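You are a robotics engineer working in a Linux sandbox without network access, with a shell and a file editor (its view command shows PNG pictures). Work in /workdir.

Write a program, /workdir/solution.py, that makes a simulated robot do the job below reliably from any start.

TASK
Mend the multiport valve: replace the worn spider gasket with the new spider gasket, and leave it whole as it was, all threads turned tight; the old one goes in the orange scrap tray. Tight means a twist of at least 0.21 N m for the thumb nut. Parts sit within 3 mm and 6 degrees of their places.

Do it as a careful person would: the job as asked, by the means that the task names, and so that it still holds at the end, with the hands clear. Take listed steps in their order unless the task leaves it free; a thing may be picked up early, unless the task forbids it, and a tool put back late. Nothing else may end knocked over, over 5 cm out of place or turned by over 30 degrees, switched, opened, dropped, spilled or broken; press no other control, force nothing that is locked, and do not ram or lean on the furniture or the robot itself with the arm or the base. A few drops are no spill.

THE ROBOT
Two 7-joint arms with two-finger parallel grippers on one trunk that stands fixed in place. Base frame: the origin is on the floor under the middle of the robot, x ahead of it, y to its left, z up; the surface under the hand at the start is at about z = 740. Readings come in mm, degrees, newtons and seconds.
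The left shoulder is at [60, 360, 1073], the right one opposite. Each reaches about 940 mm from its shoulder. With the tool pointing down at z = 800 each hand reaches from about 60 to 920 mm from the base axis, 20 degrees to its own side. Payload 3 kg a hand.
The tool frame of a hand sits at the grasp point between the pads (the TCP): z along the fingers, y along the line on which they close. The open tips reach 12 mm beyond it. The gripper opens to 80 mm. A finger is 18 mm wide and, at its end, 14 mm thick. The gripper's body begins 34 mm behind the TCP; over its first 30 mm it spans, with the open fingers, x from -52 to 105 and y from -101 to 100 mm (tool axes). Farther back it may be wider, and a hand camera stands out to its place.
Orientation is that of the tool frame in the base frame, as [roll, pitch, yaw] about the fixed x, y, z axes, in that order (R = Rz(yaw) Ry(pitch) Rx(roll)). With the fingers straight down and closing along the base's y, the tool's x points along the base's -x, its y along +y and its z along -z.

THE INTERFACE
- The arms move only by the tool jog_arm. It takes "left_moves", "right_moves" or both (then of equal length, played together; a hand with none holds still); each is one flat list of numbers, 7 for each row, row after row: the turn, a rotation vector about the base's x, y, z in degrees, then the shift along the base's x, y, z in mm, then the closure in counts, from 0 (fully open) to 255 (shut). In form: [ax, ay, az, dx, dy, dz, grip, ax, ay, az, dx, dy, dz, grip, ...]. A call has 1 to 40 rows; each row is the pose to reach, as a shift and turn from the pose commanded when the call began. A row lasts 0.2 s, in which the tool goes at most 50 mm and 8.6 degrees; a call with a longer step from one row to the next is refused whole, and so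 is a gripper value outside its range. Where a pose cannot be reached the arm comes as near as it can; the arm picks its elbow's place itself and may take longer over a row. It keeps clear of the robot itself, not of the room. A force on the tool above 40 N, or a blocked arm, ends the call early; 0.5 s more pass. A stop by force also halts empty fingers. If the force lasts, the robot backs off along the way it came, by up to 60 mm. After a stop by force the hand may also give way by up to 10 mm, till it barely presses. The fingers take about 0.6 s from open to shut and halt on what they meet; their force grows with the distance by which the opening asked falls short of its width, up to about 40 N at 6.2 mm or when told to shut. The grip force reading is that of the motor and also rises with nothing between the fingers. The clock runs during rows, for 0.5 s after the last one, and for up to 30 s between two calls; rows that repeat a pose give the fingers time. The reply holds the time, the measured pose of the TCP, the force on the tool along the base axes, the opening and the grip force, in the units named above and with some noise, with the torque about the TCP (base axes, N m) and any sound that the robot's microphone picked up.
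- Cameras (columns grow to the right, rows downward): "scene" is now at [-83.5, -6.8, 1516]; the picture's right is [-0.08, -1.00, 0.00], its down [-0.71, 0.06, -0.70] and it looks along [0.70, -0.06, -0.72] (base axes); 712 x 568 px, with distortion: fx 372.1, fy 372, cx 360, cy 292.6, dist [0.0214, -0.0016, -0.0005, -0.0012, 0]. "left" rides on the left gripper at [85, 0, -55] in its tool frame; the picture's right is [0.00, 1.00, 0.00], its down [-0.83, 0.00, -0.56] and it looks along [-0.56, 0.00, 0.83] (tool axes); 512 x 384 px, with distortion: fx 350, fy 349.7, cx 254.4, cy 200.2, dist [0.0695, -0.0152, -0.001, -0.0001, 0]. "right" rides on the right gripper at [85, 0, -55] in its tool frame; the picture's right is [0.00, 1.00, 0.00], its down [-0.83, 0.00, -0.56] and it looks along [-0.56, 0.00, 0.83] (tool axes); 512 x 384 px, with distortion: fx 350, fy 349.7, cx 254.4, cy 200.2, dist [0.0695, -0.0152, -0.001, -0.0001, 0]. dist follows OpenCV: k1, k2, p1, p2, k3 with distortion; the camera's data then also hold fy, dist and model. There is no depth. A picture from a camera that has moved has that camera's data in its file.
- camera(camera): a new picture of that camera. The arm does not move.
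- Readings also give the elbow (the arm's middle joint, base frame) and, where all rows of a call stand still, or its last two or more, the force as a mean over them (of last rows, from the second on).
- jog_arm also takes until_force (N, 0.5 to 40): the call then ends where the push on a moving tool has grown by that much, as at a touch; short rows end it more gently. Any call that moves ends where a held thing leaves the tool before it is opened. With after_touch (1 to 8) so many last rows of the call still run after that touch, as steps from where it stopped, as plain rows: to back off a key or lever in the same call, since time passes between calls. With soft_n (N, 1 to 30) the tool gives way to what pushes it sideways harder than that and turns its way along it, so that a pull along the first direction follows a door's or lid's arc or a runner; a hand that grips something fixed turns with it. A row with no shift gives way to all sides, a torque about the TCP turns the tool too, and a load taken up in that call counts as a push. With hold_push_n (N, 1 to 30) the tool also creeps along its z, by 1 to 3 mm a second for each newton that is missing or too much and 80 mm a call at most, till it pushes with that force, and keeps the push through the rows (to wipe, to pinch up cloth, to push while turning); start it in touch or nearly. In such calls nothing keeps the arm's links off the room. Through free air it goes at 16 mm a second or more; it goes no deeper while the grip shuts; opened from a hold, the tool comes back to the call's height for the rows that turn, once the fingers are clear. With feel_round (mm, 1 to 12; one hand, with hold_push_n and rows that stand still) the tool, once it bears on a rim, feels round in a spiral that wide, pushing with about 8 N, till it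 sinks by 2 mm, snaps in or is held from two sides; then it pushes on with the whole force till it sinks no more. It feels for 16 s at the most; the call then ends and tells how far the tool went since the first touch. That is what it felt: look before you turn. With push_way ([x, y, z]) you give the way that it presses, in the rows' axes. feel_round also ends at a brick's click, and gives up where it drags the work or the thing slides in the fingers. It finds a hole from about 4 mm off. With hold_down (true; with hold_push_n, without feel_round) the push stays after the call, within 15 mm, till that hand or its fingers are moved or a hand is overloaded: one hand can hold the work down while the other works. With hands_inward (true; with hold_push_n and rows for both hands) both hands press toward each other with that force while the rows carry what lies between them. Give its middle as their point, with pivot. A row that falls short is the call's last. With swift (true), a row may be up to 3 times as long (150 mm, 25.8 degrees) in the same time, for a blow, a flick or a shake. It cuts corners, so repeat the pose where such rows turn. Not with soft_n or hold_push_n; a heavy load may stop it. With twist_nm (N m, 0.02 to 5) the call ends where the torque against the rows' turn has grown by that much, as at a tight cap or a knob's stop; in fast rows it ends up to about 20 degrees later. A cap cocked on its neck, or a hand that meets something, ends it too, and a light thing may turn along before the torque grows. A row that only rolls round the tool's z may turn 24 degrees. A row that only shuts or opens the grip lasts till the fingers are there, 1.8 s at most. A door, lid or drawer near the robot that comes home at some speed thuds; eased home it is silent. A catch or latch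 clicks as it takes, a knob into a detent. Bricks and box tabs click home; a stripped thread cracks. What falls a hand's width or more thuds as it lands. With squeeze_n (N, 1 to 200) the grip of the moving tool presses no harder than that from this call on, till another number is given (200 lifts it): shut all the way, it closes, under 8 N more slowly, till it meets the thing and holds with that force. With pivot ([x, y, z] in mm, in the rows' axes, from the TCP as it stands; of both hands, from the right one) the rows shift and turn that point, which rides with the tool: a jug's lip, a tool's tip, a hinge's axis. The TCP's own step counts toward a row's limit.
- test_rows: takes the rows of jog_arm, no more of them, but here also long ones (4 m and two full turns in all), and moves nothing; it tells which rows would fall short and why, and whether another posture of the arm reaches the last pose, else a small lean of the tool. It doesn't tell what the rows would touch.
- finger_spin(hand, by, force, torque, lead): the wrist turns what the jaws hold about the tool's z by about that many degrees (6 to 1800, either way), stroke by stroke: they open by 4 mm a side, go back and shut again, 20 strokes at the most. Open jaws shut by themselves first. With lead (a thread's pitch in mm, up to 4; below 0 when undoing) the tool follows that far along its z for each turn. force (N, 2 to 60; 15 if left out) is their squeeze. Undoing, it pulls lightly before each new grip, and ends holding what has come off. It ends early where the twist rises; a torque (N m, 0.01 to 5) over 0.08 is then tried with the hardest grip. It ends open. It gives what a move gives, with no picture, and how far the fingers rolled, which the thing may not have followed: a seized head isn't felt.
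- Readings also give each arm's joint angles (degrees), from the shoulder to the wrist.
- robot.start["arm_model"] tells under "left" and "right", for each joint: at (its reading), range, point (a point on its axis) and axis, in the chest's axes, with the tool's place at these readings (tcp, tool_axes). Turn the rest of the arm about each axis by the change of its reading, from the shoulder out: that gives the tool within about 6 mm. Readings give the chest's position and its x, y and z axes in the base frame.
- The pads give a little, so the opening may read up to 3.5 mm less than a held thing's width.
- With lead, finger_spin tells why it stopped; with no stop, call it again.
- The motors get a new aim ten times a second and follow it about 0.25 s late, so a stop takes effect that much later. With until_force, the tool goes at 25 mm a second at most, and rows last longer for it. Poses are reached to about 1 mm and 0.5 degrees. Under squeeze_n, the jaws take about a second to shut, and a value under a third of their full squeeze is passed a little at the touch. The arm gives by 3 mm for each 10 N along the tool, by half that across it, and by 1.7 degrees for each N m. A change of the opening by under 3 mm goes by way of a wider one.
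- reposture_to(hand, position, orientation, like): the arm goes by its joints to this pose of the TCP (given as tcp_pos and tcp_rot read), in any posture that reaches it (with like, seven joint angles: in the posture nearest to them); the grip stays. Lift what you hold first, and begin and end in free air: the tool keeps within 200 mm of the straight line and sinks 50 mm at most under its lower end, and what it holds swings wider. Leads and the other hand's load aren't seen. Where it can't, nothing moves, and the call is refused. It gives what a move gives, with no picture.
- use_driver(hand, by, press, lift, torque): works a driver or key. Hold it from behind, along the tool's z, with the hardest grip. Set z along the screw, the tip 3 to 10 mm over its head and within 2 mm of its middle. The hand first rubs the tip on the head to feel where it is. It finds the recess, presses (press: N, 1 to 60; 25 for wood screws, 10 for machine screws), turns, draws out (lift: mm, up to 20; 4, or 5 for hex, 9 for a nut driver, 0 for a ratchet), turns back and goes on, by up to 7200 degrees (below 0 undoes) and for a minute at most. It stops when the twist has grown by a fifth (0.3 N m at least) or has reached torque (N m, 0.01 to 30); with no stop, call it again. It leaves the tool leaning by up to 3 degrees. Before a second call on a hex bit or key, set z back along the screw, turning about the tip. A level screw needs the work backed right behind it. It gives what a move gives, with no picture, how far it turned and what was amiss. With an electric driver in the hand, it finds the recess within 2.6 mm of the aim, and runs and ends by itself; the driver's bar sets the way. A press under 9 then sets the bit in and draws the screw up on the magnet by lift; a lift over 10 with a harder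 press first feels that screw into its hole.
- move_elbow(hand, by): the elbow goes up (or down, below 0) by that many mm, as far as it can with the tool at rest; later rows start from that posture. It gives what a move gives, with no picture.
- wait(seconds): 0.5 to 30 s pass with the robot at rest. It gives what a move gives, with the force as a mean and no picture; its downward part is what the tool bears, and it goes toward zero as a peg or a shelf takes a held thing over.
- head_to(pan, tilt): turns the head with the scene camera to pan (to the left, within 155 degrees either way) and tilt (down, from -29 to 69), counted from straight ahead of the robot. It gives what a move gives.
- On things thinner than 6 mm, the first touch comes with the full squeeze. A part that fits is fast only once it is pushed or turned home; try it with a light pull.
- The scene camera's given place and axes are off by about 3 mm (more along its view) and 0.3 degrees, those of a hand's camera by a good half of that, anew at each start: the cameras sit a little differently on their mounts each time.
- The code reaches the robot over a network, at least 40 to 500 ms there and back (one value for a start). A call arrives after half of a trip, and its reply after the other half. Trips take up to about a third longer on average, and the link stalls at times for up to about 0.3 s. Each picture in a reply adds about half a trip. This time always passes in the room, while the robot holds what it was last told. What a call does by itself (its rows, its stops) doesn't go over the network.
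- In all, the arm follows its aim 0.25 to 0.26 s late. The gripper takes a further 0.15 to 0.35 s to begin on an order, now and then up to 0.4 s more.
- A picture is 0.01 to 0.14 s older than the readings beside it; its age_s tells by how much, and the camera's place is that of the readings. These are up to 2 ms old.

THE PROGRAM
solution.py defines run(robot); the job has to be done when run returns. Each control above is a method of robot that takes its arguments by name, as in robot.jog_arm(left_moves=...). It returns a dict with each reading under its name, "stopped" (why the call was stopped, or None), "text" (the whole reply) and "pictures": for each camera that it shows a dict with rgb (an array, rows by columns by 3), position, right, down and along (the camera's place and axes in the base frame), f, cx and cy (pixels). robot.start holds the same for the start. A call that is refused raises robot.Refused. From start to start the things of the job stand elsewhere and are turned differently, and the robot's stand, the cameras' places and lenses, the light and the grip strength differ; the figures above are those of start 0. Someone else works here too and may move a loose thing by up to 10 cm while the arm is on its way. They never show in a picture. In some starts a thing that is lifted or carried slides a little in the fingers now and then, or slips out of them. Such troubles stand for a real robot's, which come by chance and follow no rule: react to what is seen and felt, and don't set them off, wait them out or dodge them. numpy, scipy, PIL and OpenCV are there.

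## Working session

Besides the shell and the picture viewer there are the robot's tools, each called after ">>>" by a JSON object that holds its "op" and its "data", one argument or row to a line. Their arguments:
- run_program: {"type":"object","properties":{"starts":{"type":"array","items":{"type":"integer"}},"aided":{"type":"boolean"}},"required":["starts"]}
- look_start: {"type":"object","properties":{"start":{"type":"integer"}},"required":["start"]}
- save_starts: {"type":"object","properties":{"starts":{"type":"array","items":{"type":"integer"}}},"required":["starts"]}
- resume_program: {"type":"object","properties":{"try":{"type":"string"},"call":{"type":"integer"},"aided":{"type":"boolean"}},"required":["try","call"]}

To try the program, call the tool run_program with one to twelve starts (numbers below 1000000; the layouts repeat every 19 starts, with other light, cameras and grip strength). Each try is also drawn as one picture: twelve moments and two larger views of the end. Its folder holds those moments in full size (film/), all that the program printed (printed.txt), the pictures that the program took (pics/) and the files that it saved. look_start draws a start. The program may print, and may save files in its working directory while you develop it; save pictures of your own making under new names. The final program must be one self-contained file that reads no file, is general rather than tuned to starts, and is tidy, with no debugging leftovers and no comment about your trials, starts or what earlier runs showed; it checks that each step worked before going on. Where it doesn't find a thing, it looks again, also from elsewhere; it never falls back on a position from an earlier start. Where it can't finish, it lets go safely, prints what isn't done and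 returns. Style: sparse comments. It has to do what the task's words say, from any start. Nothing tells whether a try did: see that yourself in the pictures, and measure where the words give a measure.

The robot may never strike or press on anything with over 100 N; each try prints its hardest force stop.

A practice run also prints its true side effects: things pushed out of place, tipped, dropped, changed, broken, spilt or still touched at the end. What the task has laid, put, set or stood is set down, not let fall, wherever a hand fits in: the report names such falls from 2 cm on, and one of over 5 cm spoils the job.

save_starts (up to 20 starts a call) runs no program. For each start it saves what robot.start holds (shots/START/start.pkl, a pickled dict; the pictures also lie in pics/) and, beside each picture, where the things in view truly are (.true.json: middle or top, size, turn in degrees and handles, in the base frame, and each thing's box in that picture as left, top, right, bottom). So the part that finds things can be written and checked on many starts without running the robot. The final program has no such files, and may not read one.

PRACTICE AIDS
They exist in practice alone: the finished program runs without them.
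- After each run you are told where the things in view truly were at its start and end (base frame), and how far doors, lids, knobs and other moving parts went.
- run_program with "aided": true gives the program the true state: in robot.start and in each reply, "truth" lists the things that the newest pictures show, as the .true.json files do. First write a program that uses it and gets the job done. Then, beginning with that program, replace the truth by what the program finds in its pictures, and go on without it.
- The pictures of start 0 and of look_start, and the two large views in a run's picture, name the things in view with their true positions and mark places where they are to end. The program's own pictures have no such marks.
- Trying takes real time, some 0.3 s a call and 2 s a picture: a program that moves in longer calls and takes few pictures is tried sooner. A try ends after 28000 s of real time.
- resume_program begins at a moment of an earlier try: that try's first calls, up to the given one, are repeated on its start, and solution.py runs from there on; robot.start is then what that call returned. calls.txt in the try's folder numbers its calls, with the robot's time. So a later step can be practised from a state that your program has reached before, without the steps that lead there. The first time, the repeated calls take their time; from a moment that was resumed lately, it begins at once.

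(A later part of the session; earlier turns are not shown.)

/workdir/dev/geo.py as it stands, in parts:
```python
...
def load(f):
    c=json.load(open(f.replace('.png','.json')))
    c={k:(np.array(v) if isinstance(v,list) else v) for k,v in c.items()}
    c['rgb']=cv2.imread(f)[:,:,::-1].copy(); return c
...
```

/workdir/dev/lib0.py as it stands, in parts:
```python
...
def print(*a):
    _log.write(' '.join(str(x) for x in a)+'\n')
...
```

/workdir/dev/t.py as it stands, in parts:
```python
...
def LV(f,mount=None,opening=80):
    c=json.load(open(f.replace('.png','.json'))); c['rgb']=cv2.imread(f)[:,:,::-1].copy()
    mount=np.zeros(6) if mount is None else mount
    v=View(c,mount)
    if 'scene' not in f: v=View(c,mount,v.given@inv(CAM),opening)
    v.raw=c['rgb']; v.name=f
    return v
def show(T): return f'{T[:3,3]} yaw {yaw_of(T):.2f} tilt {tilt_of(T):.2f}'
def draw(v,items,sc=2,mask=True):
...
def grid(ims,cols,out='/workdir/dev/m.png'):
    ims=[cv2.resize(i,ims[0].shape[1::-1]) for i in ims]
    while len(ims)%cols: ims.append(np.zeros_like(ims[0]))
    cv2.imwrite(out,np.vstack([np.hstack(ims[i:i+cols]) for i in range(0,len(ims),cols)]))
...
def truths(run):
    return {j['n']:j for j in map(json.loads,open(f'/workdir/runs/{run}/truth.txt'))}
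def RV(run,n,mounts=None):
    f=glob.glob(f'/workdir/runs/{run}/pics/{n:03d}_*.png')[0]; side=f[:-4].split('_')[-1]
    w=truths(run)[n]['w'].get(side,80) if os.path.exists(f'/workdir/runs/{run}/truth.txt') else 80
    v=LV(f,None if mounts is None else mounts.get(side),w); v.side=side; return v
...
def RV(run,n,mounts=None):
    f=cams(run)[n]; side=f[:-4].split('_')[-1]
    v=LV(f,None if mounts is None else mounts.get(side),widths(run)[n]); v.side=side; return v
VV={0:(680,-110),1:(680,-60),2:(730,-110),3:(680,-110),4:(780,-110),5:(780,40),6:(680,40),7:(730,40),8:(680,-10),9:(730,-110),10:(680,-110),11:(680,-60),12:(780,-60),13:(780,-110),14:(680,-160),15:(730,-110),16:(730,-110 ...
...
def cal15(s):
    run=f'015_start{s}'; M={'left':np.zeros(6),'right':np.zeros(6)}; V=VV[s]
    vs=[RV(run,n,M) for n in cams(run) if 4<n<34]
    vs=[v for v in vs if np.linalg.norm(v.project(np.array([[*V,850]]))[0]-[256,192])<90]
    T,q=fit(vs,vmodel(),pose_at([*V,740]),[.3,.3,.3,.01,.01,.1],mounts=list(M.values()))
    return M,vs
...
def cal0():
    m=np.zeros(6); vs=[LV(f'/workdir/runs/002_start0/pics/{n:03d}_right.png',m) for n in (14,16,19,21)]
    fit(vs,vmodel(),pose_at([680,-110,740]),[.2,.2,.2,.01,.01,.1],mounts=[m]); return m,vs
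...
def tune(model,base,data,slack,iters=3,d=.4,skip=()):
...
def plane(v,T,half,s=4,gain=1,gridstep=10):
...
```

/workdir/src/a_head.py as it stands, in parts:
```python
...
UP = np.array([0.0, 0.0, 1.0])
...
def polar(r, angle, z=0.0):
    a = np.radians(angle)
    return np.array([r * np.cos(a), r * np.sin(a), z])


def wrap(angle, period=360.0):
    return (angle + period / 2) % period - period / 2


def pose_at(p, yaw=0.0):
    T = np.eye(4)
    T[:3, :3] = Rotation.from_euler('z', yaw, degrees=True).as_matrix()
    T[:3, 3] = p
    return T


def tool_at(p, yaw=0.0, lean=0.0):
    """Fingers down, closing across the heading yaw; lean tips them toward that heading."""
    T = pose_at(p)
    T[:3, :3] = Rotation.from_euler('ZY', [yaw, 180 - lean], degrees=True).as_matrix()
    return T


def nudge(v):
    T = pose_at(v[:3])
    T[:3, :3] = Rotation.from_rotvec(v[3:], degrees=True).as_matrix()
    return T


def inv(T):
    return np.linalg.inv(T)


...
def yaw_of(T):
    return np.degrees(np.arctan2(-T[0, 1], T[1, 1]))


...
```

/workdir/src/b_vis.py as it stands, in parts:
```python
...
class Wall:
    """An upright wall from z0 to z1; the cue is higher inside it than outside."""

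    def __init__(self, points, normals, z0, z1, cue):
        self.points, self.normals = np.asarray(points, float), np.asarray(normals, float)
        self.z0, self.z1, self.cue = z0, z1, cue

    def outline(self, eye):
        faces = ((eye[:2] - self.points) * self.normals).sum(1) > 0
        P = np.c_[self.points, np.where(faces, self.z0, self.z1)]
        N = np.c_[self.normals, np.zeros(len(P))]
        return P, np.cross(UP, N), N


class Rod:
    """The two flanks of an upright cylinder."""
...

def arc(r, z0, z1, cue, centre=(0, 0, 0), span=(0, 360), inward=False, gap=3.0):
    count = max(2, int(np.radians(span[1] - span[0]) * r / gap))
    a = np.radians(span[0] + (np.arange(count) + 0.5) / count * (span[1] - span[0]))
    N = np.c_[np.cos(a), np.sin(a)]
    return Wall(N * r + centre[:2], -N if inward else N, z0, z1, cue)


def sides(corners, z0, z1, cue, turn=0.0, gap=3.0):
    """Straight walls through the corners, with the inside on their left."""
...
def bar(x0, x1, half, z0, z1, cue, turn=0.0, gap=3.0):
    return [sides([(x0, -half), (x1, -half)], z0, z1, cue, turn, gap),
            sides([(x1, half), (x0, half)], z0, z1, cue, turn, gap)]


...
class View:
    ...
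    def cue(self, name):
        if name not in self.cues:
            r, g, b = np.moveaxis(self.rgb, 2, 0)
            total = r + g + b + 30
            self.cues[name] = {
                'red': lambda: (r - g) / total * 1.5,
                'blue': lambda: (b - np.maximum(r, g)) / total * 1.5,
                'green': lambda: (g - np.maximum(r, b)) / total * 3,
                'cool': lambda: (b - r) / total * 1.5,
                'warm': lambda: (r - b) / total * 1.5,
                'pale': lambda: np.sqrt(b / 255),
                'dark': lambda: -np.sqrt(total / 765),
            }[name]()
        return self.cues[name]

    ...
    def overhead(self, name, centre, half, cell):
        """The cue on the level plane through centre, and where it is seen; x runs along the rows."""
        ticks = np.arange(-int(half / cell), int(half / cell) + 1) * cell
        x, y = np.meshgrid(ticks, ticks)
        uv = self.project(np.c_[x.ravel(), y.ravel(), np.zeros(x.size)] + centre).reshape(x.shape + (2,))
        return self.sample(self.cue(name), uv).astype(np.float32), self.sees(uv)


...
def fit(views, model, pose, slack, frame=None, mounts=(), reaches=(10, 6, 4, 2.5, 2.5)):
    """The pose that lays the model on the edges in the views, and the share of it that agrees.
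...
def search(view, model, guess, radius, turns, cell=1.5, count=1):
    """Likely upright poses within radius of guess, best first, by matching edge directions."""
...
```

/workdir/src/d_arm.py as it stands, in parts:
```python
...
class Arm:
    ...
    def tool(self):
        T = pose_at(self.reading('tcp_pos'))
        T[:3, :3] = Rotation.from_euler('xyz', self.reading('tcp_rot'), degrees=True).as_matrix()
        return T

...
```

```bash
cd /workdir; cat > src/c_parts.py <<'E'

# ---------------------------------------------------------------- the parts' shapes

NUT_ANGLES = (0, 125, -125)
STUD_CIRCLE = 92.0
SPOKES = range(0, 360, 72)

DIAL = [arc(69.3, 109.6, 109.6, 'pale')]
VALVE = DIAL + [arc(14.3, 116.7, 129.8, 'blue', polar(STUD_CIRCLE, a), gap=2) for a in NUT_ANGLES]

HANDLE = (bar(-100, -16, 10.3, 7.5, 21.2, 'red') + bar(-8, 8, 13.9, 1, 23.8, 'red', gap=2)
          + [sides([(-103.6, 6), (-103.6, -6)], 2, 21.2, 'red', gap=1.5),
             sides([(14, -7.3), (31.8, 0), (14, 7.3)], 13.2, 23.8, 'red', gap=2)]
          + [arc(6, 1, 23.8, 'red', (7.9, s * 7.9), sorted((s * 20, s * 90)), gap=2) for s in (-1, 1)])
HANDLE_HELD = (bar(-70, -16, 10.3, 7.5, 21.2, 'red', gap=1.5)
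               + [sides([(-14.2, -6), (-14.2, 6)], 23, 23, 'pale', gap=0.6)])

NUT = [arc(14.3, 20.7, 33.8, 'blue', gap=1.5), Rod(14.6, 21.5, 33, 'blue')]
NUT_HELD = [arc(14.3, 20.7, 33.8, 'blue', gap=1), Rod(8, 0.5, 11, 'warm'), arc(8, 0, None, 'warm', gap=0.7)]

COVER = [arc(69.3, 21.6, 21.6, 'pale')]
for angle in NUT_ANGLES:
    COVER += bar(77, 99, 13, 0, 8, 'cool', angle, gap=1.5) + [sides([(104, -8), (104, 8)], 0, 8, 'cool', angle, 1.5)]

ROTOR = [arc(61.6, 14, 14, 'pale'),
         sides([(-23.2, -11.8), (-23.2, 11.8), (-47.1, 23.6), (-52, 0), (-47.1, -23.6), (-23.2, -11.8)],
               14, 21, 'blue', gap=1.5)]

GASKET = [arc(62.3, 1, 7.1, 'cool')]
for angle in SPOKES:
    GASKET += bar(16, 52, 3.2, 1, 7.1, 'cool', angle)
    GASKET += [arc(55.1, 1, 7.1, 'cool', span=(angle + 7, angle + 65), inward=True),
               arc(12.9, 1, 7.1, 'cool', span=(angle + 20, angle + 52))]

TRAY = [sides([(87, -72), (87, 72)], 2, 25, 'red', angle, gap=5) for angle in range(0, 360, 90)]

E
python3 - <<'E'
s=open('/workdir/src/b_vis.py').read()
s=s.replace('''    """An upright wall from z0 to z1; the cue is higher inside it than outside."""''','''    """An upright wall from z0 to z1 (None: its top is hidden); the cue is higher inside it."""''')
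s=s.replace('''        P = np.c_[self.points, np.where(faces, self.z0, self.z1)]
        N = np.c_[self.normals, np.zeros(len(P))]
        return P, np.cross(UP, N), N
''','''        shown = faces | (self.z1 is not None)
        P = np.c_[self.points, np.where(faces, self.z0, self.z1 or 0)][shown]
        N = np.c_[self.normals[shown], np.zeros(len(P))]
        return P, np.cross(UP, N), N
''')
open('/workdir/src/b_vis.py','w').write(s)
E
cat > dev/v7.py <<'E'
exec(open('/workdir/dev/t.py').read())
import time
for s in range(19):
    v=LV(f'/workdir/shots/{s}/pics/000_scene.png')
    t={o['name']:o for o in json.load(open(f'/workdir/shots/{s}/pics/000_scene.true.json'))['things']}
    t0=time.time(); out=[]
    for model,turns,tr,cell in ((VALVE,range(0,360,10),VV[s],3),(TRAY,range(0,90,6),t['scrap']['top'][:2],3),(GASKET,range(0,72,6),t['new spider gasket']['centre'][:2],2.5)):
        c=search(v,model,pose_at([750,0,760 if model is GASKET else 740]),650,turns,cell,2)
        T,q=fit([v],model,c[0][0],[8,8,.5,.01,.01,5],reaches=(3,2.5))
        out.append(f'{c[0][1]:.2f}/{c[1][1]:.2f} e{T[:2,3]-tr} y{wrap(yaw_of(T),90 if model is TRAY else 360):.0f} q{q:.2f}')
    print(s,' | '.join(out),round(time.time()-t0,1))
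E
python3 dev/v7.py
```

```text
0 0.63/0.30 e[2.77 1.51] y-0 q0.85 | 0.51/0.35 e[ 1.96 -0.06] y0 q0.65 | 0.33/0.13 e[2.43 0.98] y42 q0.74 11.8
1 0.62/0.31 e[-1.96  2.66] y0 q0.86 | 0.50/0.40 e[-4.55 -1.97] y-0 q0.62 | 0.29/0.14 e[0.6  3.85] y1 q0.59 11.8
2 0.62/0.27 e[-5.08 -1.37] y-0 q0.82 | 0.50/0.37 e[-3.04 -5.46] y-0 q0.61 | 0.27/0.13 e[-8.19  2.43] y25 q0.56 11.3
3 0.65/0.30 e[11.89  0.99] y-0 q0.81 | 0.52/0.41 e[11.98  2.07] y-0 q0.67 | 0.32/0.16 e[10.78  0.46] y9 q0.64 11.7
4 0.58/0.27 e[8.26 5.87] y-0 q0.81 | 0.49/0.41 e[7.73 6.66] y-1 q0.75 | 0.24/0.14 e[8.14 6.08] y59 q0.63 11.3
5 0.60/0.27 e[0.25 1.17] y-0 q0.83 | 0.47/0.39 e[ 2.38 -1.25] y-1 q0.64 | 0.27/0.13 e[-2.2   2.16] y7 q0.72 11.0
6 0.58/0.29 e[3.03 1.09] y-0 q0.76 | 0.48/0.33 e[4.99 1.3 ] y-0 q0.66 | 0.18/0.11 e[ 3.3 -0.6] y58 q0.44 10.9
7 0.60/0.30 e[4.66 0.77] y-0 q0.81 | 0.46/0.33 e[9.09 3.46] y-1 q0.66 | 0.35/0.16 e[0.23 1.38] y47 q0.84 11.4
8 0.61/0.31 e[ 4.34 -4.22] y-0 q0.74 | 0.48/0.37 e[ 4.45 -6.75] y-0 q0.65 | 0.22/0.13 e[ 3.22 -5.11] y14 q0.54 11.9
9 0.62/0.28 e[-1.35  1.02] y0 q0.87 | 0.50/0.41 e[-3.42 -3.44] y-0 q0.62 | 0.26/0.13 e[-0.8  2.2] y12 q0.60 11.6
10 0.54/0.28 e[3.7  0.54] y-0 q0.73 | 0.40/0.36 e[ 4.98 -2.38] y-1 q0.60 | 0.18/0.15 e[2.4  2.83] y12 q0.40 11.5
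11 0.62/0.29 e[-2.18  2.75] y0 q0.79 | 0.48/0.37 e[-4.22 -0.94] y-1 q0.63 | 0.23/0.14 e[-2.12  4.4 ] y30 q0.63 12.1
12 0.55/0.27 e[-5.09  8.79] y0 q0.76 | 0.49/0.40 e[-6.89  4.17] y0 q0.64 | 0.23/0.13 e[10.07  8.84] y14 q0.31 11.7
13 0.62/0.29 e[-3.73  0.75] y-0 q0.85 | 0.52/0.41 e[-3.97 -2.54] y-1 q0.63 | 0.27/0.17 e[-5.67  2.08] y40 q0.71 11.7
14 0.59/0.31 e[-4.61 -0.39] y-0 q0.77 | 0.50/0.42 e[-7.03 -2.99] y-1 q0.75 | 0.17/0.13 e[-3.4   1.64] y35 q0.41 11.8
15 0.60/0.26 e[-0.19  5.47] y0 q0.79 | 0.49/0.36 e[-3.74  5.14] y-1 q0.66 | 0.27/0.12 e[0.88 2.95] y66 q0.68 11.8
16 0.58/0.28 e[-3.38 -2.61] y-1 q0.75 | 0.48/0.39 e[-4.29 -3.5 ] y-0 q0.66 | 0.22/0.13 e[-5.9  -3.41] y18 q0.48 12.1
17 0.63/0.30 e[-7.94 -1.8 ] y-0 q0.83 | 0.48/0.36 e[-9.1  -7.46] y-0 q0.55 | 0.28/0.13 e[-9.62  1.87] y39 q0.72 11.7
18 0.61/0.27 e[14.99 -4.58] y-0 q0.83 | 0.47/0.34 e[15.62  0.38] y-0 q0.70 | 0.30/0.12 e[12.43 -8.41] y7 q0.66 11.6
```

```bash
cd /workdir; cat > dev/v8.py <<'E'
exec(open('/workdir/dev/t.py').read())
m,vs0=cal0()
P=lambda n,w=80,r='010': LV(f'/workdir/runs/{r}_start0/pics/{n:03d}_right.png',m,w)
def inhand(v,model,grip,slack):
    T0=v.tool@inv(grip); best=None
    for dx,dz,dp in [(0,0,0),(5,0,0),(-5,0,0),(0,6,0),(0,-6,0),(0,0,7),(0,0,-7)]:
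        T,q=fit([v],model,v.tool@nudge([dx,0,dz,0,dp,0])@inv(grip),slack,v.tool,reaches=(20,12,7,4,2.5,2.5))
        if best is None or q>best[1]+.05: best=T,q
    T,q=best; D=inv(v.tool)@T@grip
    print(os.path.basename(v.name),'slide',D[:3,3],Rotation.from_matrix(D[:3,:3]).as_rotvec(degrees=True),'q',round(q,2),show(T)); return T
ims=[]
S=[3,.5,3,.5,3,.5]
for s in (5,12,17,9):
    M=cal15(s)[0]; run=f'015_start{s}'
    for n in (38,40,42,56,61):
        v=RV(run,n,M); T=inhand(v,HANDLE_HELD,inv(nudge([0,0,0,0,-3,0]))@tool_at([0,0,14.5]),S)
    ims.append(draw(v,[(HANDLE_HELD,T)],.9))
for n in (232,234,236,238): v=P(n,6); T=inhand(v,GASKET,tool_at([-32,0,12.5]),S); ims.append(draw(v,[(GASKET,T)],.9))
for n in (256,259,262): v=P(n,18); T=inhand(v,ROTOR,tool_at([0,0,74]),[3,1,3,1,3,3])
ims.append(draw(v,[(ROTOR,T)],.9))
for n in (272,275,277,279):
    v=P(n,43); T=inhand(v,COVER,tool_at([0,0,41]),[3,.5,3,.5,3,3])
    if n<277: ims.append(draw(v,[(COVER,T)],.9))
for n in (288,292,294):
    v=P(n,29); T=inhand(v,NUT_HELD,tool_at([0,0,31]),[3,.5,3,.5,3,.01])
    if n<294: ims.append(draw(v,[(NUT_HELD,T)],.9))
for v,model,g in ((P(268,62),COVER,[650,90,740]),(P(252,30),ROTOR,[800,-340,740]),(P(227,18),NUT,[572,-401,740])):
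    c=search(v,model,pose_at(g),100,range(0,360,6) if model is not NUT else [0],1.5,2); T,q=fit([v],model,c[0][0],[4,4,.5,.3,.3,4]); print(c[0][1],c[1][1],show(T),q); ims.append(draw(v,[(model,T)],.9))
grid(ims,4)
E
python3 dev/v8.py; grep -A1 "T thumb" runs/010_start0/log.txt | tail -8 | cut -c1-150
```

```text
046_left.png slide [ 0.01 -0.44  0.06] [-0.07 -1.73 -0.37] q 0.99 [780.53  38.97 878.17] yaw 0.10 tilt 4.75
048_left.png slide [-1.11 -0.54  1.26] [-0.08 -0.51 -0.27] q 0.99 [781.5   39.98 929.22] yaw -0.01 tilt 3.58
050_left.png slide [-0.18 -0.46  0.32] [-0.07 -1.35 -0.34] q 0.96 [780.8   38.83 900.59] yaw 0.07 tilt 4.44
066_left.png slide [-1.56 -0.48  0.92] [-0.06 -1.    0.19] q 1.0 [812.45 231.01 930.81] yaw 0.04 tilt 3.98
072_left.png slide [-0.72 -0.52  0.31] [-0.08  0.16  0.15] q 1.0 [801.35 254.72 744.6 ] yaw -0.04 tilt 2.61
046_right.png slide [ 0.25  0.07 -1.01] [-0.01 -1.35 -0.25] q 0.97 [781.68 -60.06 878.58] yaw 0.15 tilt 4.28
048_right.png slide [-0.9   0.03  0.23] [-0.01 -0.08 -0.19] q 0.99 [782.91 -59.36 931.33] yaw 0.11 tilt 3.02
050_right.png slide [-0.32  0.13 -0.36] [-0.02 -0.61 -0.27] q 0.93 [782.07 -59.91 901.83] yaw 0.17 tilt 3.55
067_right.png slide [-2.1   0.01 -0.56] [ 0.02 -0.7  -0.24] q 0.94 [ 681.66 -229.13  931.06] yaw 0.14 tilt 3.79
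   T thumb nut [570.0, -600.0, 757.0] yaw -85.0 tilt 0 [740.0, 774.0]
   T thumb nut [620.0, -648.0, 757.0] yaw -105.0 tilt 0 [740.0, 774.0]
   T thumb nut [627.0, -185.0, 871.0] yaw 103.0 tilt 0 [854.0, 888.0]
r go t 550.4 p [626.6, -186.4, 874.6] r [-179.8, 0.0, -119.8] F [1.5, -0.3, -0.3] M [0.02, 0.02, 0.01] w 28.3 g 40.0 j7 -33.2
--
   T thumb nut [570.0, -600.0, 757.0] yaw -85.0 tilt 0 [740.0, 774.0]
   T thumb nut [620.0, -648.0, 757.0] yaw -105.0 tilt 0 [740.0, 774.0]
   T thumb nut [627.0, -185.0, 860.0] yaw 103.0 tilt 0 [843.0, 877.0]Traceback (most recent call last):
  File "/workdir/dev/v8.py", line 16, in <module>
    v=RV(run,n,M); T=inhand(v,HANDLE_HELD,inv(nudge([0,0,0,0,-3,0]))@tool_at([0,0,14.5]),S)
  File "<string>", line 64, in RV
KeyError: 61
```

```bash
cd /workdir; sed -i 's/for n in (38,40,42,56,61):/for n in (38,40,42,56):/' dev/v8.py; python3 dev/v8.py | tail -n +9
```

```text
046_left.png slide [-0.33 -0.47 -0.94] [-0.06 -1.4  -0.36] q 1.0 [680.97  39.85 878.87] yaw 0.24 tilt 4.50
048_left.png slide [-1.43 -0.53  0.29] [-0.06 -0.17 -0.28] q 1.0 [682.04  40.69 930.7 ] yaw 0.14 tilt 3.26
050_left.png slide [-0.56 -0.52 -0.65] [-0.06 -1.05 -0.31] q 0.92 [681.96  41.21 901.52] yaw 0.16 tilt 4.18
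066_left.png slide [-2.11 -0.36  0.23] [-0.01  0.53 -0.15] q 0.96 [713.08 229.59 930.3 ] yaw 0.47 tilt 2.60
046_right.png slide [-0.75  0.02 -0.71] [ 0.03 -2.08  0.24] q 1.0 [ 729.98 -109.71  878.51] yaw -0.09 tilt 4.69
048_right.png slide [-2.71  0.05  1.19] [ 0.01 -0.44  0.15] q 1.0 [ 731.55 -109.92  929.93] yaw 0.02 tilt 3.09
051_right.png slide [-0.67  0.04 -0.86] [ 0.03 -2.33  0.16] q 0.95 [ 730.11 -108.39  901.81] yaw -0.00 tilt 4.98
067_right.png slide [-5.58 -0.35  6.72] [-0.04 -6.88 -0.16] q 0.52 [ 636.01 -279.    925.68] yaw 0.25 tilt 9.88
232_right.png slide [-0.71 -0.09 -0.19] [-0.33  0.27  0.05] q 0.74 [ 659.77 -495.95  760.56] yaw 5.72 tilt 0.54
234_right.png slide [-0.83 -0.13 -0.14] [-0.73  0.09  0.07] q 0.66 [ 661.05 -495.45  888.29] yaw 5.71 tilt 0.79
236_right.png slide [-0.68  0.06 -0.07] [-0.58  0.61  0.02] q 0.23 [ 680.88 -110.07  888.03] yaw 35.64 tilt 1.00
238_right.png slide [12.46  0.09 -0.91] [-0.04  3.13 -0.03] q 0.17 [ 668.44 -118.3   830.76] yaw 35.67 tilt 3.33
256_right.png slide [ 1.64 -0.01 -0.38] [-0.01  0.25  0.07] q 0.82 [ 810.09 -349.54  740.12] yaw 0.06 tilt 0.44
259_right.png slide [ 1.89 -0.08  2.12] [-0.1  -0.48  3.3 ] q 0.71 [ 679.14 -110.03  862.7 ] yaw -3.21 tilt 0.48
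262_right.png slide [0.59 0.06 2.88] [-0.02 -0.28  3.6 ] q 0.71 [ 680.52 -110.2   806.91] yaw -3.50 tilt 0.39
272_right.png slide [-0.9   0.02  0.11] [ 0.07 -0.15  0.12] q 0.94 [639.7   97.22 739.93] yaw -0.02 tilt 0.39
275_right.png slide [-0.89  0.02  0.12] [ 0.06 -0.15  0.15] q 0.94 [ 679.39 -110.83  903.52] yaw -0.05 tilt 0.39
277_right.png slide [-0.89  0.02  0.12] [ 0.06 -0.15  0.13] q 0.9 [ 679.99 -110.08  873.92] yaw -0.03 tilt 0.39
279_right.png slide [-0.87  0.03  0.09] [ 0.05 -0.15  3.52] q 0.93 [ 681.45 -109.68  828.02] yaw -3.41 tilt 0.39
288_right.png slide [ 5.34  0.17 -6.8 ] [ 0.11 -1.    0.  ] q 0.91 [ 566.75 -401.76  746.66] yaw 0.08 tilt 0.92
292_right.png slide [ 7.74  0.17 -9.06] [ 0.11 -1.91  0.  ] q 0.95 [ 623.14 -192.01  862.81] yaw 60.18 tilt 1.93
294_right.png slide [ 5.54  0.15 -6.62] [-0.08 -1.25 -0.  ] q 0.81 [ 624.54 -190.75  850.06] yaw 60.16 tilt 1.27
0.6103642582893372 0.16303305327892303 [639.18  97.66 739.4 ] yaw 0.29 tilt 0.11 0.8878504672897196
0.7048741579055786 0.213627889752388 [ 809.06 -349.44  741.11] yaw -0.18 tilt 0.16 0.8238095238095238
0.8389875292778015 0.33309119939804077 [ 572.52 -401.29  740.18] yaw -0.00 tilt 0.01 0.8987341772151899
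```

View /workdir/dev/m.png

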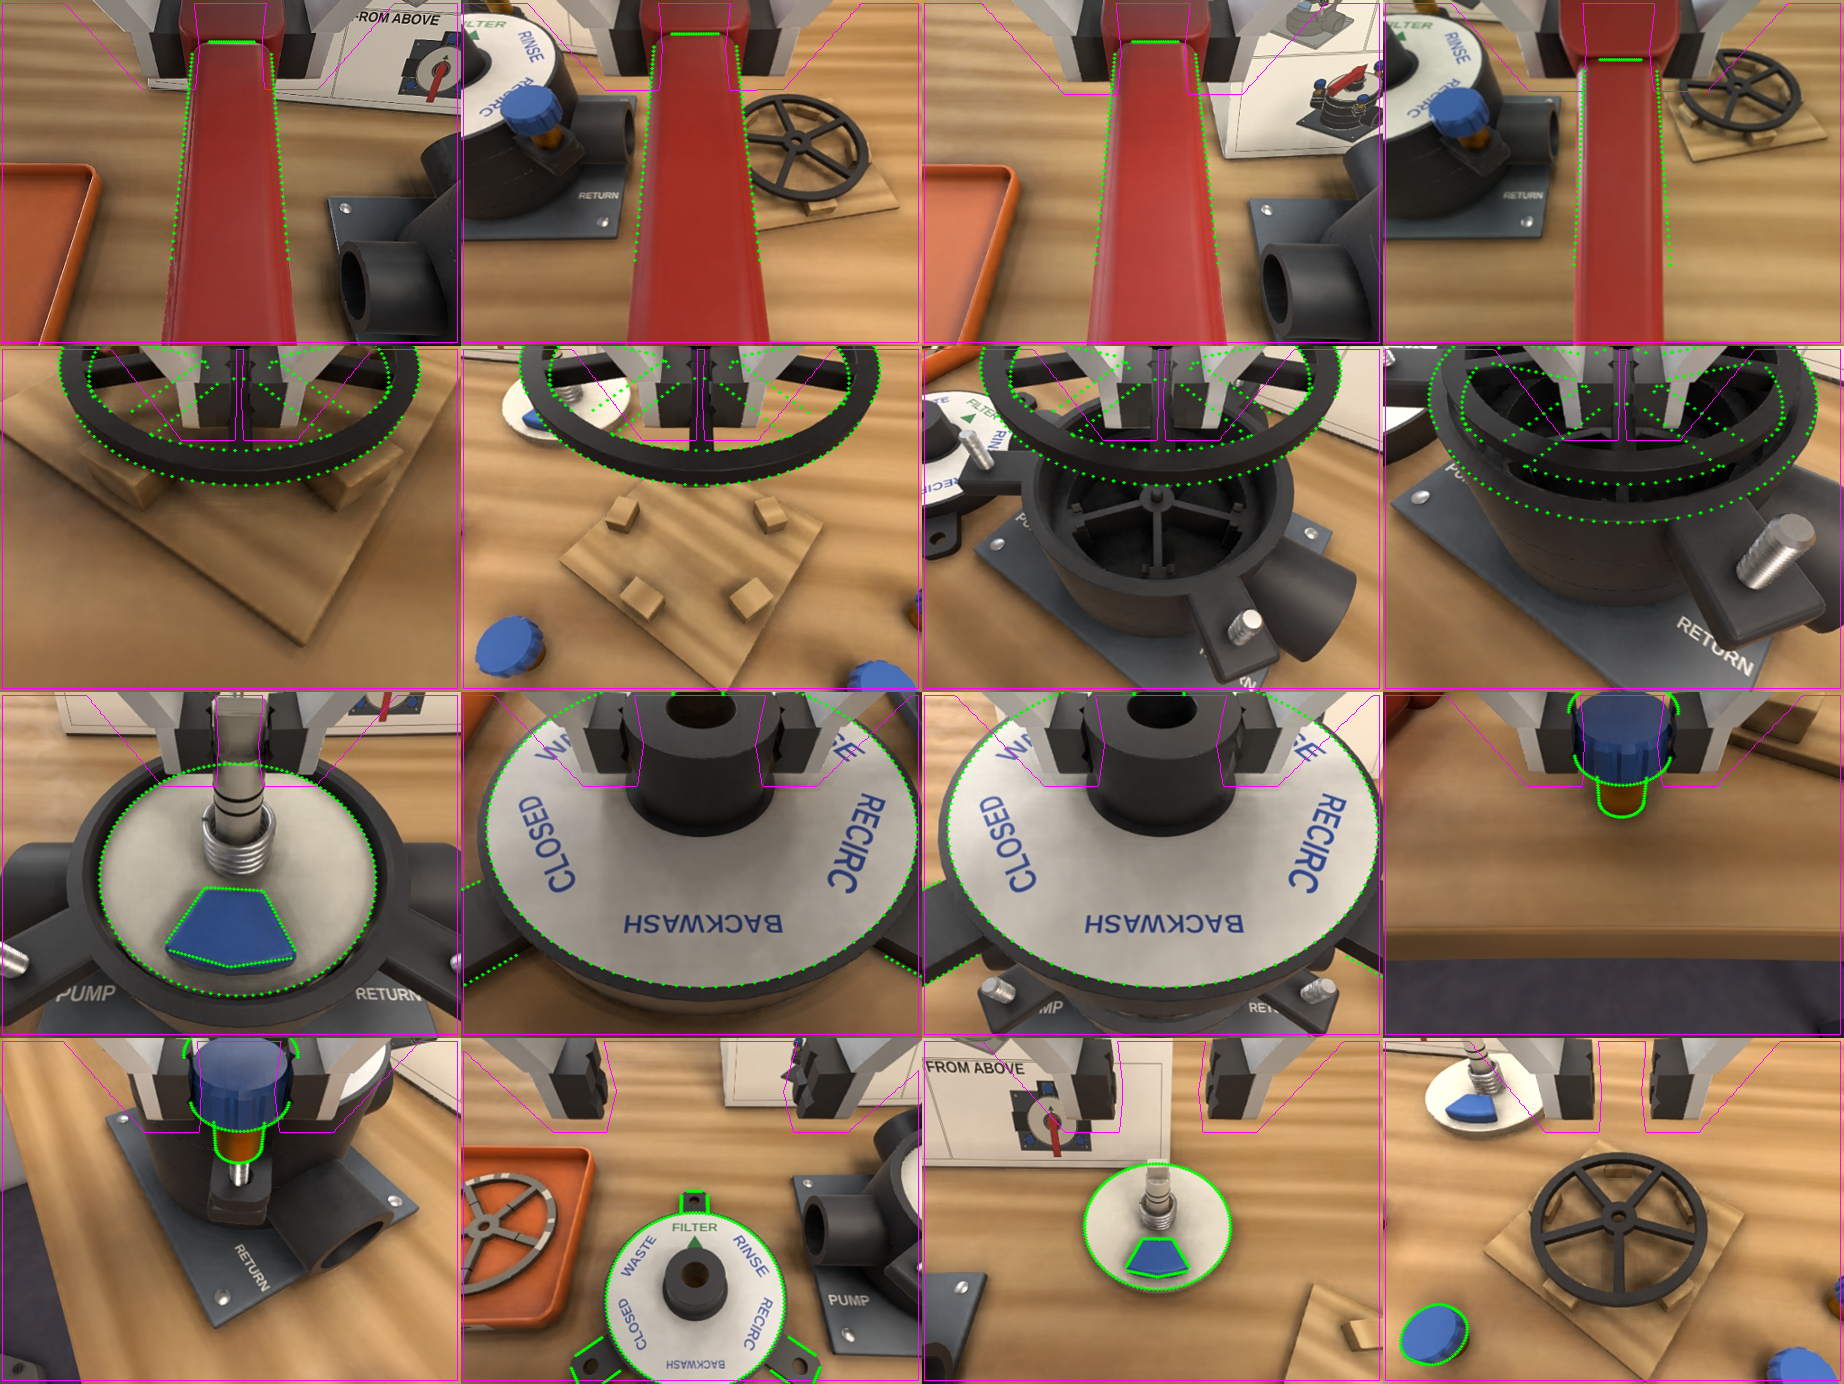

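```bash
cd /workdir; grep -A1 -E "^#(4[89]|5[0-9]|6[0-4]) " runs/015_start9/log.txt | grep -v "^--\|cam " | cut -c1-170; grep -B3 -A12 "T thumb" runs/011_start0/log.txt | grep -v "T thumb nut \[5[0-9][0-9].0, -[56]\|T thumb nut \[6[0-9][0-9].0, -6" | head -24 | cut -c1-170
cat > dev/v9.py <<'E'
exec(open('/workdir/dev/t.py').read())
m,vs0=cal0()
P=lambda n,w=80,r='010': LV(f'/workdir/runs/{r}_start0/pics/{n:03d}_right.png',m,w)
def nut(r=14.3,h0=20.7,rs=8.8,s0=0): return [arc(r, h0, 33.8, 'blue', gap=1), Rod(rs, 0.5, 11, 'warm'), arc(rs, s0, None, 'warm', gap=0.7)]
data=[([v],v.tool@inv(tool_at([0,0,31]))) for v in (P(288,29),P(292,29))]
b=tune(nut,dict(r=14.3,h0=20.7,rs=8.8,s0=0),data,[.05,.5,.05,.05,.05,.05],iters=4,d=.3); 
ims=[draw(v[0],[(nut(**b),T)],3.5,False)[:700,550:1250] for v,T in data]
M=cal15(9)[0]
v=P(275,43); ims.append(plane(v,v.tool@inv(tool_at([0,0,41]))@pose_at([-52+.89,0,21.6]),35,10,gridstep=5))
grid(ims,3)
E
python3 dev/v9.py
```

```text
#48 66.5 jog right_m=1 p[728.9 -108.3 949.3] r[-179.9 -0.3 -179.9] F[0.2 -0.2 -0.8] Mz-0.03 w44.6 g0.1 j7 18.6
#50 68.3 jog right_m=4 p[728.3 -108.3 892.1] r[-179.9 0.1 -179.9] F[0.6 -0.6 -0.3] Mz-0.01 w44.6 g0.0 j7 18.5
#51 69.7 jog right_m=1 p[728.4 -108.8 891.9] r[179.8 0.0 -180.0] F[-0.2 -2.9 0.1] Mz0.0 w25.5 g43.3 j7 18.3
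   T valve handle [693.0, -109.0, 879.0] yaw -90.0 tilt 31 [834.0, 925.0]
#53 71.5 jog right_m=4 p[730.6 -108.8 945.8] r[179.8 0.0 -179.9] F[-0.6 0.3 -1.0] Mz0.0 w25.5 g43.0 j7 18.6
   T valve handle [695.0, -109.0, 934.0] yaw -90.0 tilt 32 [888.0, 979.0]
#55 73.5 jog right_m=5 p[629.4 -278.5 946.6] r[179.8 0.1 -179.9] F[-0.3 1.0 -0.1] Mz0.0 w25.5 g42.7 j7 5.9
   T valve handle [594.0, -279.0, 934.0] yaw -90.0 tilt 32 [888.0, 980.0]
#57 76.3 jog right_m=9 p[660.0 106.6 946.0] r[179.9 0.1 -180.0] F[0.5 -0.7 -0.7] Mz0.0 w25.5 g43.5 j7 38.2
   T valve handle [623.0, 107.0, 933.0] yaw -90.0 tilt 32 [887.0, 979.0]
#59 78.6 jog right_m=6 p[658.5 106.9 789.7] r[179.8 -0.7 -179.8] F[-1.1 -1.2 3.8] Mz0.04 w25.5 g43.7 j7 37.8
#60 81.7 jog right_m=12,until_f=4 p[660.7 105.6 753.7] r[179.7 -0.7 -180.0] F[1.3 1.7 5.4] Mz-0.06 w25.3 g42.9 j7 37.7
   T valve handle [623.0, 105.0, 758.0] yaw -90.0 tilt 6 [738.0, 777.0]
#62 83.8 jog right_m=1 p[660.4 105.6 753.2] r[179.7 -0.8 -179.9] F[-0.4 -0.8 0.3] Mz0.03 w45.3 g0.0 j7 37.6
#63 84.9 jog right_m=2 p[661.5 104.1 839.8] r[179.7 0.0 -180.0] F[0.2 0.8 -0.4] Mz0.01 w45.3 g0.1 j7 37.9
   T valve handle [621.0, 105.0, 751.0] yaw -90.0 tilt 3 [735.0, 766.0]
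r go t 549.5 p [627.9, -185.1, 873.8] r [-179.9, -0.3, -120.1] F [-0.5, 0.2, -0.2] M [-0.01, 0.01, 0.0] w 28.5 g 39.3 j7 -32.8
r go t 552.3 p [626.7, -184.5, 873.7] r [-179.7, -0.4, 90.1] F [-0.8, 0.4, 0.1] M [0.0, 0.02, 0.03] w 28.5 g 40.2 j7 104.6
   T thumb nut [627.0, -185.0, 867.0] yaw -47.0 tilt 1 [850.0, 885.0]
r go t 553.9 p [626.7, -184.7, 875.6] r [-179.7, -0.4, 90.2] F [0.0, -0.8, -0.3] M [0.02, -0.01, 0.01] w 28.5 g 40.2 j7 104.6
r go t 554.7 p [626.6, -185.8, 873.3] r [-179.6, -0.4, 90.2] F [0.0, -0.6, -1.1] M [0.03, 0.0, -0.02] w 28.5 g 40.5 j7 104.5
r grip t 556.2 p [626.8, -185.4, 873.5] r [-179.6, -0.4, 90.2] F [0.3, 0.1, -0.7] M [0.03, -0.01, 0.01] w 41.1 g 0.1 j7 104.5
r go t 559.4 p [627.3, -184.9, 873.5] r [-179.7, -0.5, 25.8] F [0.5, -0.1, -0.3] M [-0.02, 0.01, 0.01] w 41.1 g 0.0 j7 -166.0
r grip t 560.6 p [627.3, -185.3, 873.5] r [-179.6, -0.5, 24.8] F [0.2, -1.3, 0.5] M [0.0, -0.02, 0.0] w 28.4 g 40.0 j7 -165.2
r go t 564.3 p [627.3, -185.3, 872.4] r [-179.6, -0.2, 94.9] F [-1.5, 0.2, 0.4] M [0.04, 0.18, -0.04] w 28.4 g 39.9 j7 99.7
   T thumb nut [627.0, -185.0, 859.0] yaw 23.0 tilt 0 [842.0, 877.0]
r grip t 565.8 p [627.3, -185.3, 872.5] r [-179.6, -0.2, 95.1] F [-0.5, -0.2, -0.4] M [-0.03, 0.01, 0.01] w 41.5 g 0.0 j7 99.6
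r go t 569.0 p [626.9, -185.1, 872.5] r [-179.9, -0.3, 25.6] F [0.2, 0.0, -0.3] M [0.0, -0.03, 0.03] w 41.5 g 0.1 j7 -165.3
r grip t 570.2 p [627.0, -185.6, 872.2] r [-179.9, -0.3, 24.9] F [0.0, 0.5, -0.6] M [0.0, -0.02, 0.02] w 28.9 g 39.8 j7 -164.7
r go t 573.9 p [627.0, -185.9, 870.9] r [-180.0, -0.3, 94.9] F [2.2, -0.4, 0.2] M [0.0, -0.02, -0.04] w 28.9 g 39.9 j7 99.8
   T thumb nut [627.0, -185.0, 858.0] yaw 93.0 tilt 0 [841.0, 875.0]
r grip t 575.3 p [626.4, -184.6, 871.0] r [-180.0, -0.3, 94.9] F [0.0, 0.3, -0.1] M [0.0, -0.03, 0.02] w 41.0 g 0.1 j7 100.0
r go t 578.5 p [626.5, -184.8, 871.1] r [-179.7, -0.4, 25.6] F [-0.1, 0.9, 0.6] M [-0.02, -0.01, -0.01] w 41.0 g 0.1 j7 -165.7
r grip t 579.7 p [626.9, -185.5, 870.8] r [-179.7, -0.4, 25.2] F [1.8, -2.2, -0.1] M [-0.04, -0.05, -0.01] w 28.5 g 39.9 j7 -165.5
r go t 583.3 p [627.2, -186.0, 870.0] r [-179.7, -0.2, 94.9] F [-1.1, -2.6, -0.3] M [0.0, 0.04, -0.01] w 28.5 g 40.2 j7 99.5
   T thumb nut [627.0, -185.0, 857.0] yaw 162.0 tilt 0 [840.0, 874.0]
r grip t 585.0 p [627.5, -185.0, 869.7] r [-179.7, -0.2, 95.0] F [-0.2, 0.2, 0.3] M [-0.02, -0.01, 0.01] w 40.5 g 0.1 j7 99.6
r go t 588.2 p [626.9, -184.6, 869.5] r [-180.0, -0.5, 25.7] F [0.6, 0.5, 0.6] M [-0.03, 0.0, 0.0] w 40.5 g 0.0 j7 -165.0
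r grip t 589.4 p [627.2, -185.4, 870.0] r [-180.0, -0.5, 25.3] F [0.0, -2.1, 1.4] M [0.01, 0.02, -0.02] w 28.4 g 40.3 j7 -164.8
r go t 593.1 p [627.1, -185.7, 869.2] r [-179.9, -0.4, 94.7] F [2.1, 1.0, 0.3] M [0.03, 0.07, -0.04] w 28.4 g 40.5 j7 99.7
{'r': 14.9, 'h0': 20.1, 'rs': 8.2, 's0': 0.6} 0.748
{'r': 15.5, 'h0': 19.8, 'rs': 8.8, 's0': 1.2} 0.613
{'r': 15.92, 'h0': 19.7, 'rs': 8.2, 's0': 1.8} 0.555
{'r': 16.52, 'h0': 19.9, 'rs': 8.8, 's0': 2.4} 0.41
```

```bash
cd /workdir; cat > dev/v9.py <<'E'
exec(open('/workdir/dev/t.py').read())
m,vs0=cal0()
P=lambda n,w=80,r='010': LV(f'/workdir/runs/{r}_start0/pics/{n:03d}_right.png',m,w)
def nut(r=15,h0=20.5,rs=9,s0=0): return [arc(r, h0, 33.8, 'blue', gap=1), Rod(rs, 0.5, 11, 'warm'), arc(rs, s0, None, 'warm', gap=0.7)]
data=[([v],v.tool@inv(tool_at([0,0,31.3]))) for v in (P(288,29),P(292,29))]
ims=[draw(v[0],[(nut(),T)],3.5,False)[:600,620:1220] for v,T in data]
v=P(275,43); ims.append(plane(v,v.tool@inv(tool_at([0,0,41]))@pose_at([-52+.89,0,21.6]),30,10,gridstep=5))
grid(ims,3)
E
python3 dev/v9.py
```

```text
(no output)
```

View /workdir/dev/m.png

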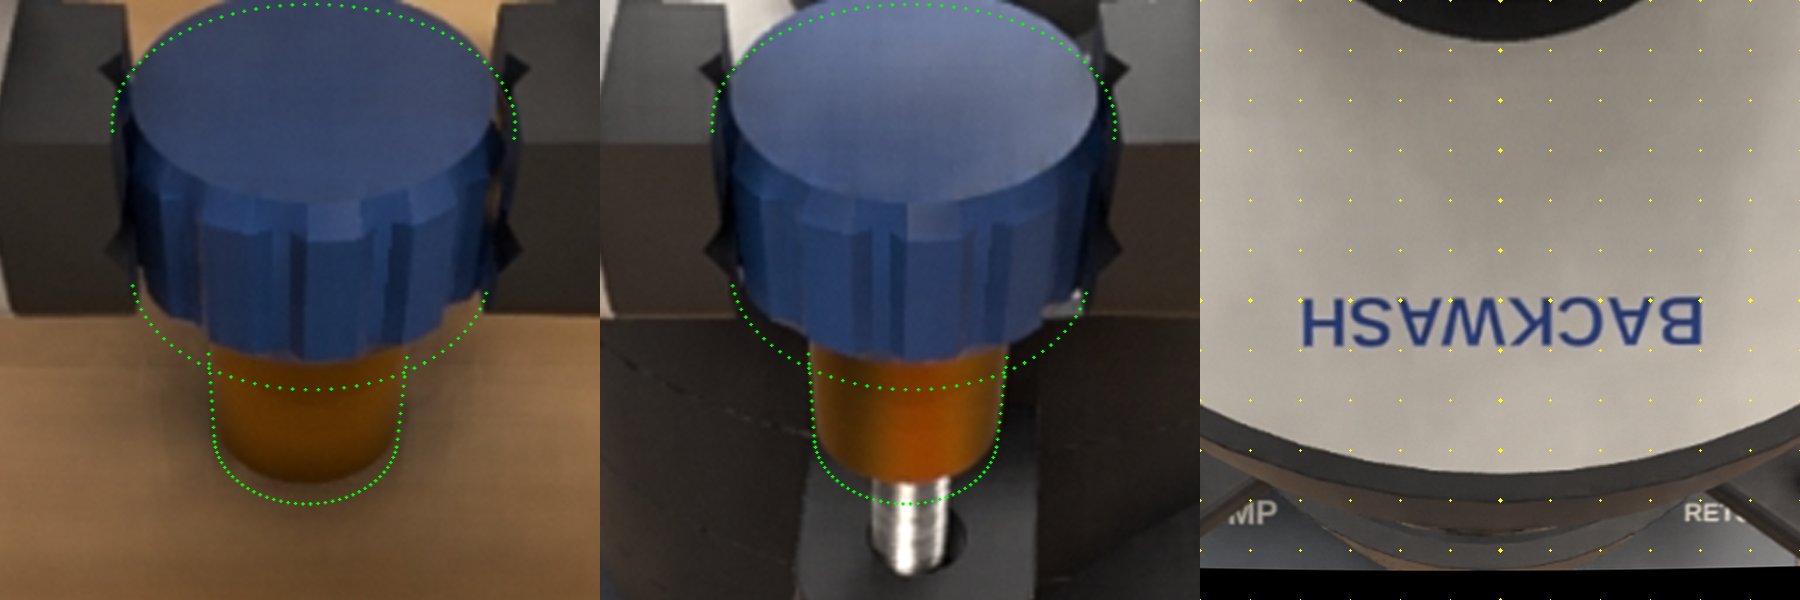

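```bash
cd /workdir; python3 - <<'E'
s=open('src/b_vis.py').read()
s=s.replace('''def arc(r,''','''class Line:
    """A straight edge of a sheet."""

    def __init__(self, a, b, normal, cue):
        self.points, self.normal, self.cue = np.linspace(a, b, 40), normal, cue

    def outline(self, eye):
        along = self.points[1] - self.points[0]
        return self.points, np.tile(along / np.linalg.norm(along), (40, 1)), np.tile(self.normal, (40, 1))


def arc(r,''',1)
s=s.replace("""                'green': lambda: (g - np.maximum(r, b)) / total * 3,
""","").replace("""                'dark': lambda: -np.sqrt(total / 765),
""","")
open('src/b_vis.py','w').write(s)
s=open('src/c_parts.py').read()
s=s.replace('''DIAL = [arc(69.3, 109.6, 109.6, 'pale')]
VALVE = DIAL + [arc(14.3, 116.7, 129.8, 'blue', polar(STUD_CIRCLE, a), gap=2) for a in NUT_ANGLES]''','''VALVE = [arc(69.3, 109.6, 109.6, 'pale')]
VALVE += [arc(14.3, 116.7, 129.8, 'blue', polar(STUD_CIRCLE, a), gap=2) for a in NUT_ANGLES]''')
s=s.replace("NUT_HELD = [arc(14.3, 20.7, 33.8, 'blue', gap=1), Rod(8, 0.5, 11, 'warm'), arc(8, 0, None, 'warm', gap=0.7)]","NUT_HELD = [arc(14.6, 20.7, None, 'blue', gap=1), Rod(9, 0.5, 11, 'warm'), arc(8.8, 0, None, 'warm', gap=0.7)]")
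s=s.replace('''
ROTOR =''','''COVER_HELD = COVER + [sides([(-52.2, 19.8), (-56.3, 19.8)], 21.6, 21.6, 'blue', gap=0.3),
                      sides([(-56.3, -20.2), (-52.2, -20.2)], 21.6, 21.6, 'blue', gap=0.3)]

ROTOR =''')
s+='''LEAFLET = [Line((0, -210, 2), (0, 210, 2), (-1, 0, 0), 'pale')]
LEAFLET += [Line((0, 210 * s, 2), (45, 210 * s, 125), (0, s, 0), 'pale') for s in (-1, 1)]

'''
open('src/c_parts.py','w').write(s)
E
cat > dev/v7.py <<'E'
exec(open('/workdir/dev/t.py').read())
ims=[]
for s in (5,12,17,9):
    v=RV(f'015_start{s}',4)
    t={o['name']:o for j in truths(f'015_start{s}').values() for o in j['truth']}
    c=search(v,LEAFLET,pose_at([VV[s][0]+200,VV[s][1],740]),300,range(-40,41,4),4,2)
    T,q=fit([v],LEAFLET,c[0][0],[8,8,.5,.01,8,5],reaches=(5,3,2.5))
    print(c[0][1],c[1][1],show(T),q,t['leaflet'])
    ims.append(draw(v,[(LEAFLET,T)],1,False)[130:430,60:660])
    centre=np.array([VV[s][0],0,740.])
    warm,seen=v.overhead('warm',centre,850,5); red,_=v.overhead('red',centre,850,5)
    k=170; ring=[polar(150,a)[:2]+[0,VV[s][1]] for a in range(90,271,5)]; ij=(np.array(ring)/5).round().astype(int)+k
    w0,r0=np.median(warm[ij[:,1],ij[:,0]]),np.median(red[ij[:,1],ij[:,0]])
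    bare=seen&(warm>.5*w0)&(red<r0+.15)
    ims.append(cv2.cvtColor(cv2.resize((bare.T[::-1,::-1]*255).astype(np.uint8)[85:255],(600,300)),8))
grid(ims,2)
E
python3 dev/v7.py
```

```text
0.5333797335624695 0.5024043321609497 [991.25 121.28 740.08] yaw -7.24 tilt 2.65 0.925 {'name': 'leaflet', 'centre': [1079.0, 110.0, 873.0], 'size': [420.0, 193.0, 265.0], 'yaw': -97.0, 'tilt': 0, 'foot_top_z': [740.0, 1005.0]}
0.5532857775688171 0.450128972530365 [945.12 -65.35 740.01] yaw -9.01 tilt 6.28 0.875 {'name': 'leaflet', 'centre': [1040.0, -90.0, 873.0], 'size': [420.0, 193.0, 265.0], 'yaw': -99.0, 'tilt': 0, 'foot_top_z': [740.0, 1005.0]}
0.5372148752212524 0.43631991744041443 [817.96 -51.66 739.97] yaw 3.93 tilt 8.25 0.8833333333333333 {'name': 'leaflet', 'centre': [918.0, -44.0, 873.0], 'size': [420.0, 193.0, 265.0], 'yaw': -87.0, 'tilt': 0, 'foot_top_z': [740.0, 1005.0]}
0.5803737640380859 0.42641720175743103 [ 962.22 -164.46  740.08] yaw -4.62 tilt 2.97 0.9833333333333333 {'name': 'leaflet', 'centre': [1053.0, -176.0, 873.0], 'size': [420.0, 193.0, 265.0], 'yaw': -95.0, 'tilt': 0, 'foot_top_z': [740.0, 1005.0]}
```

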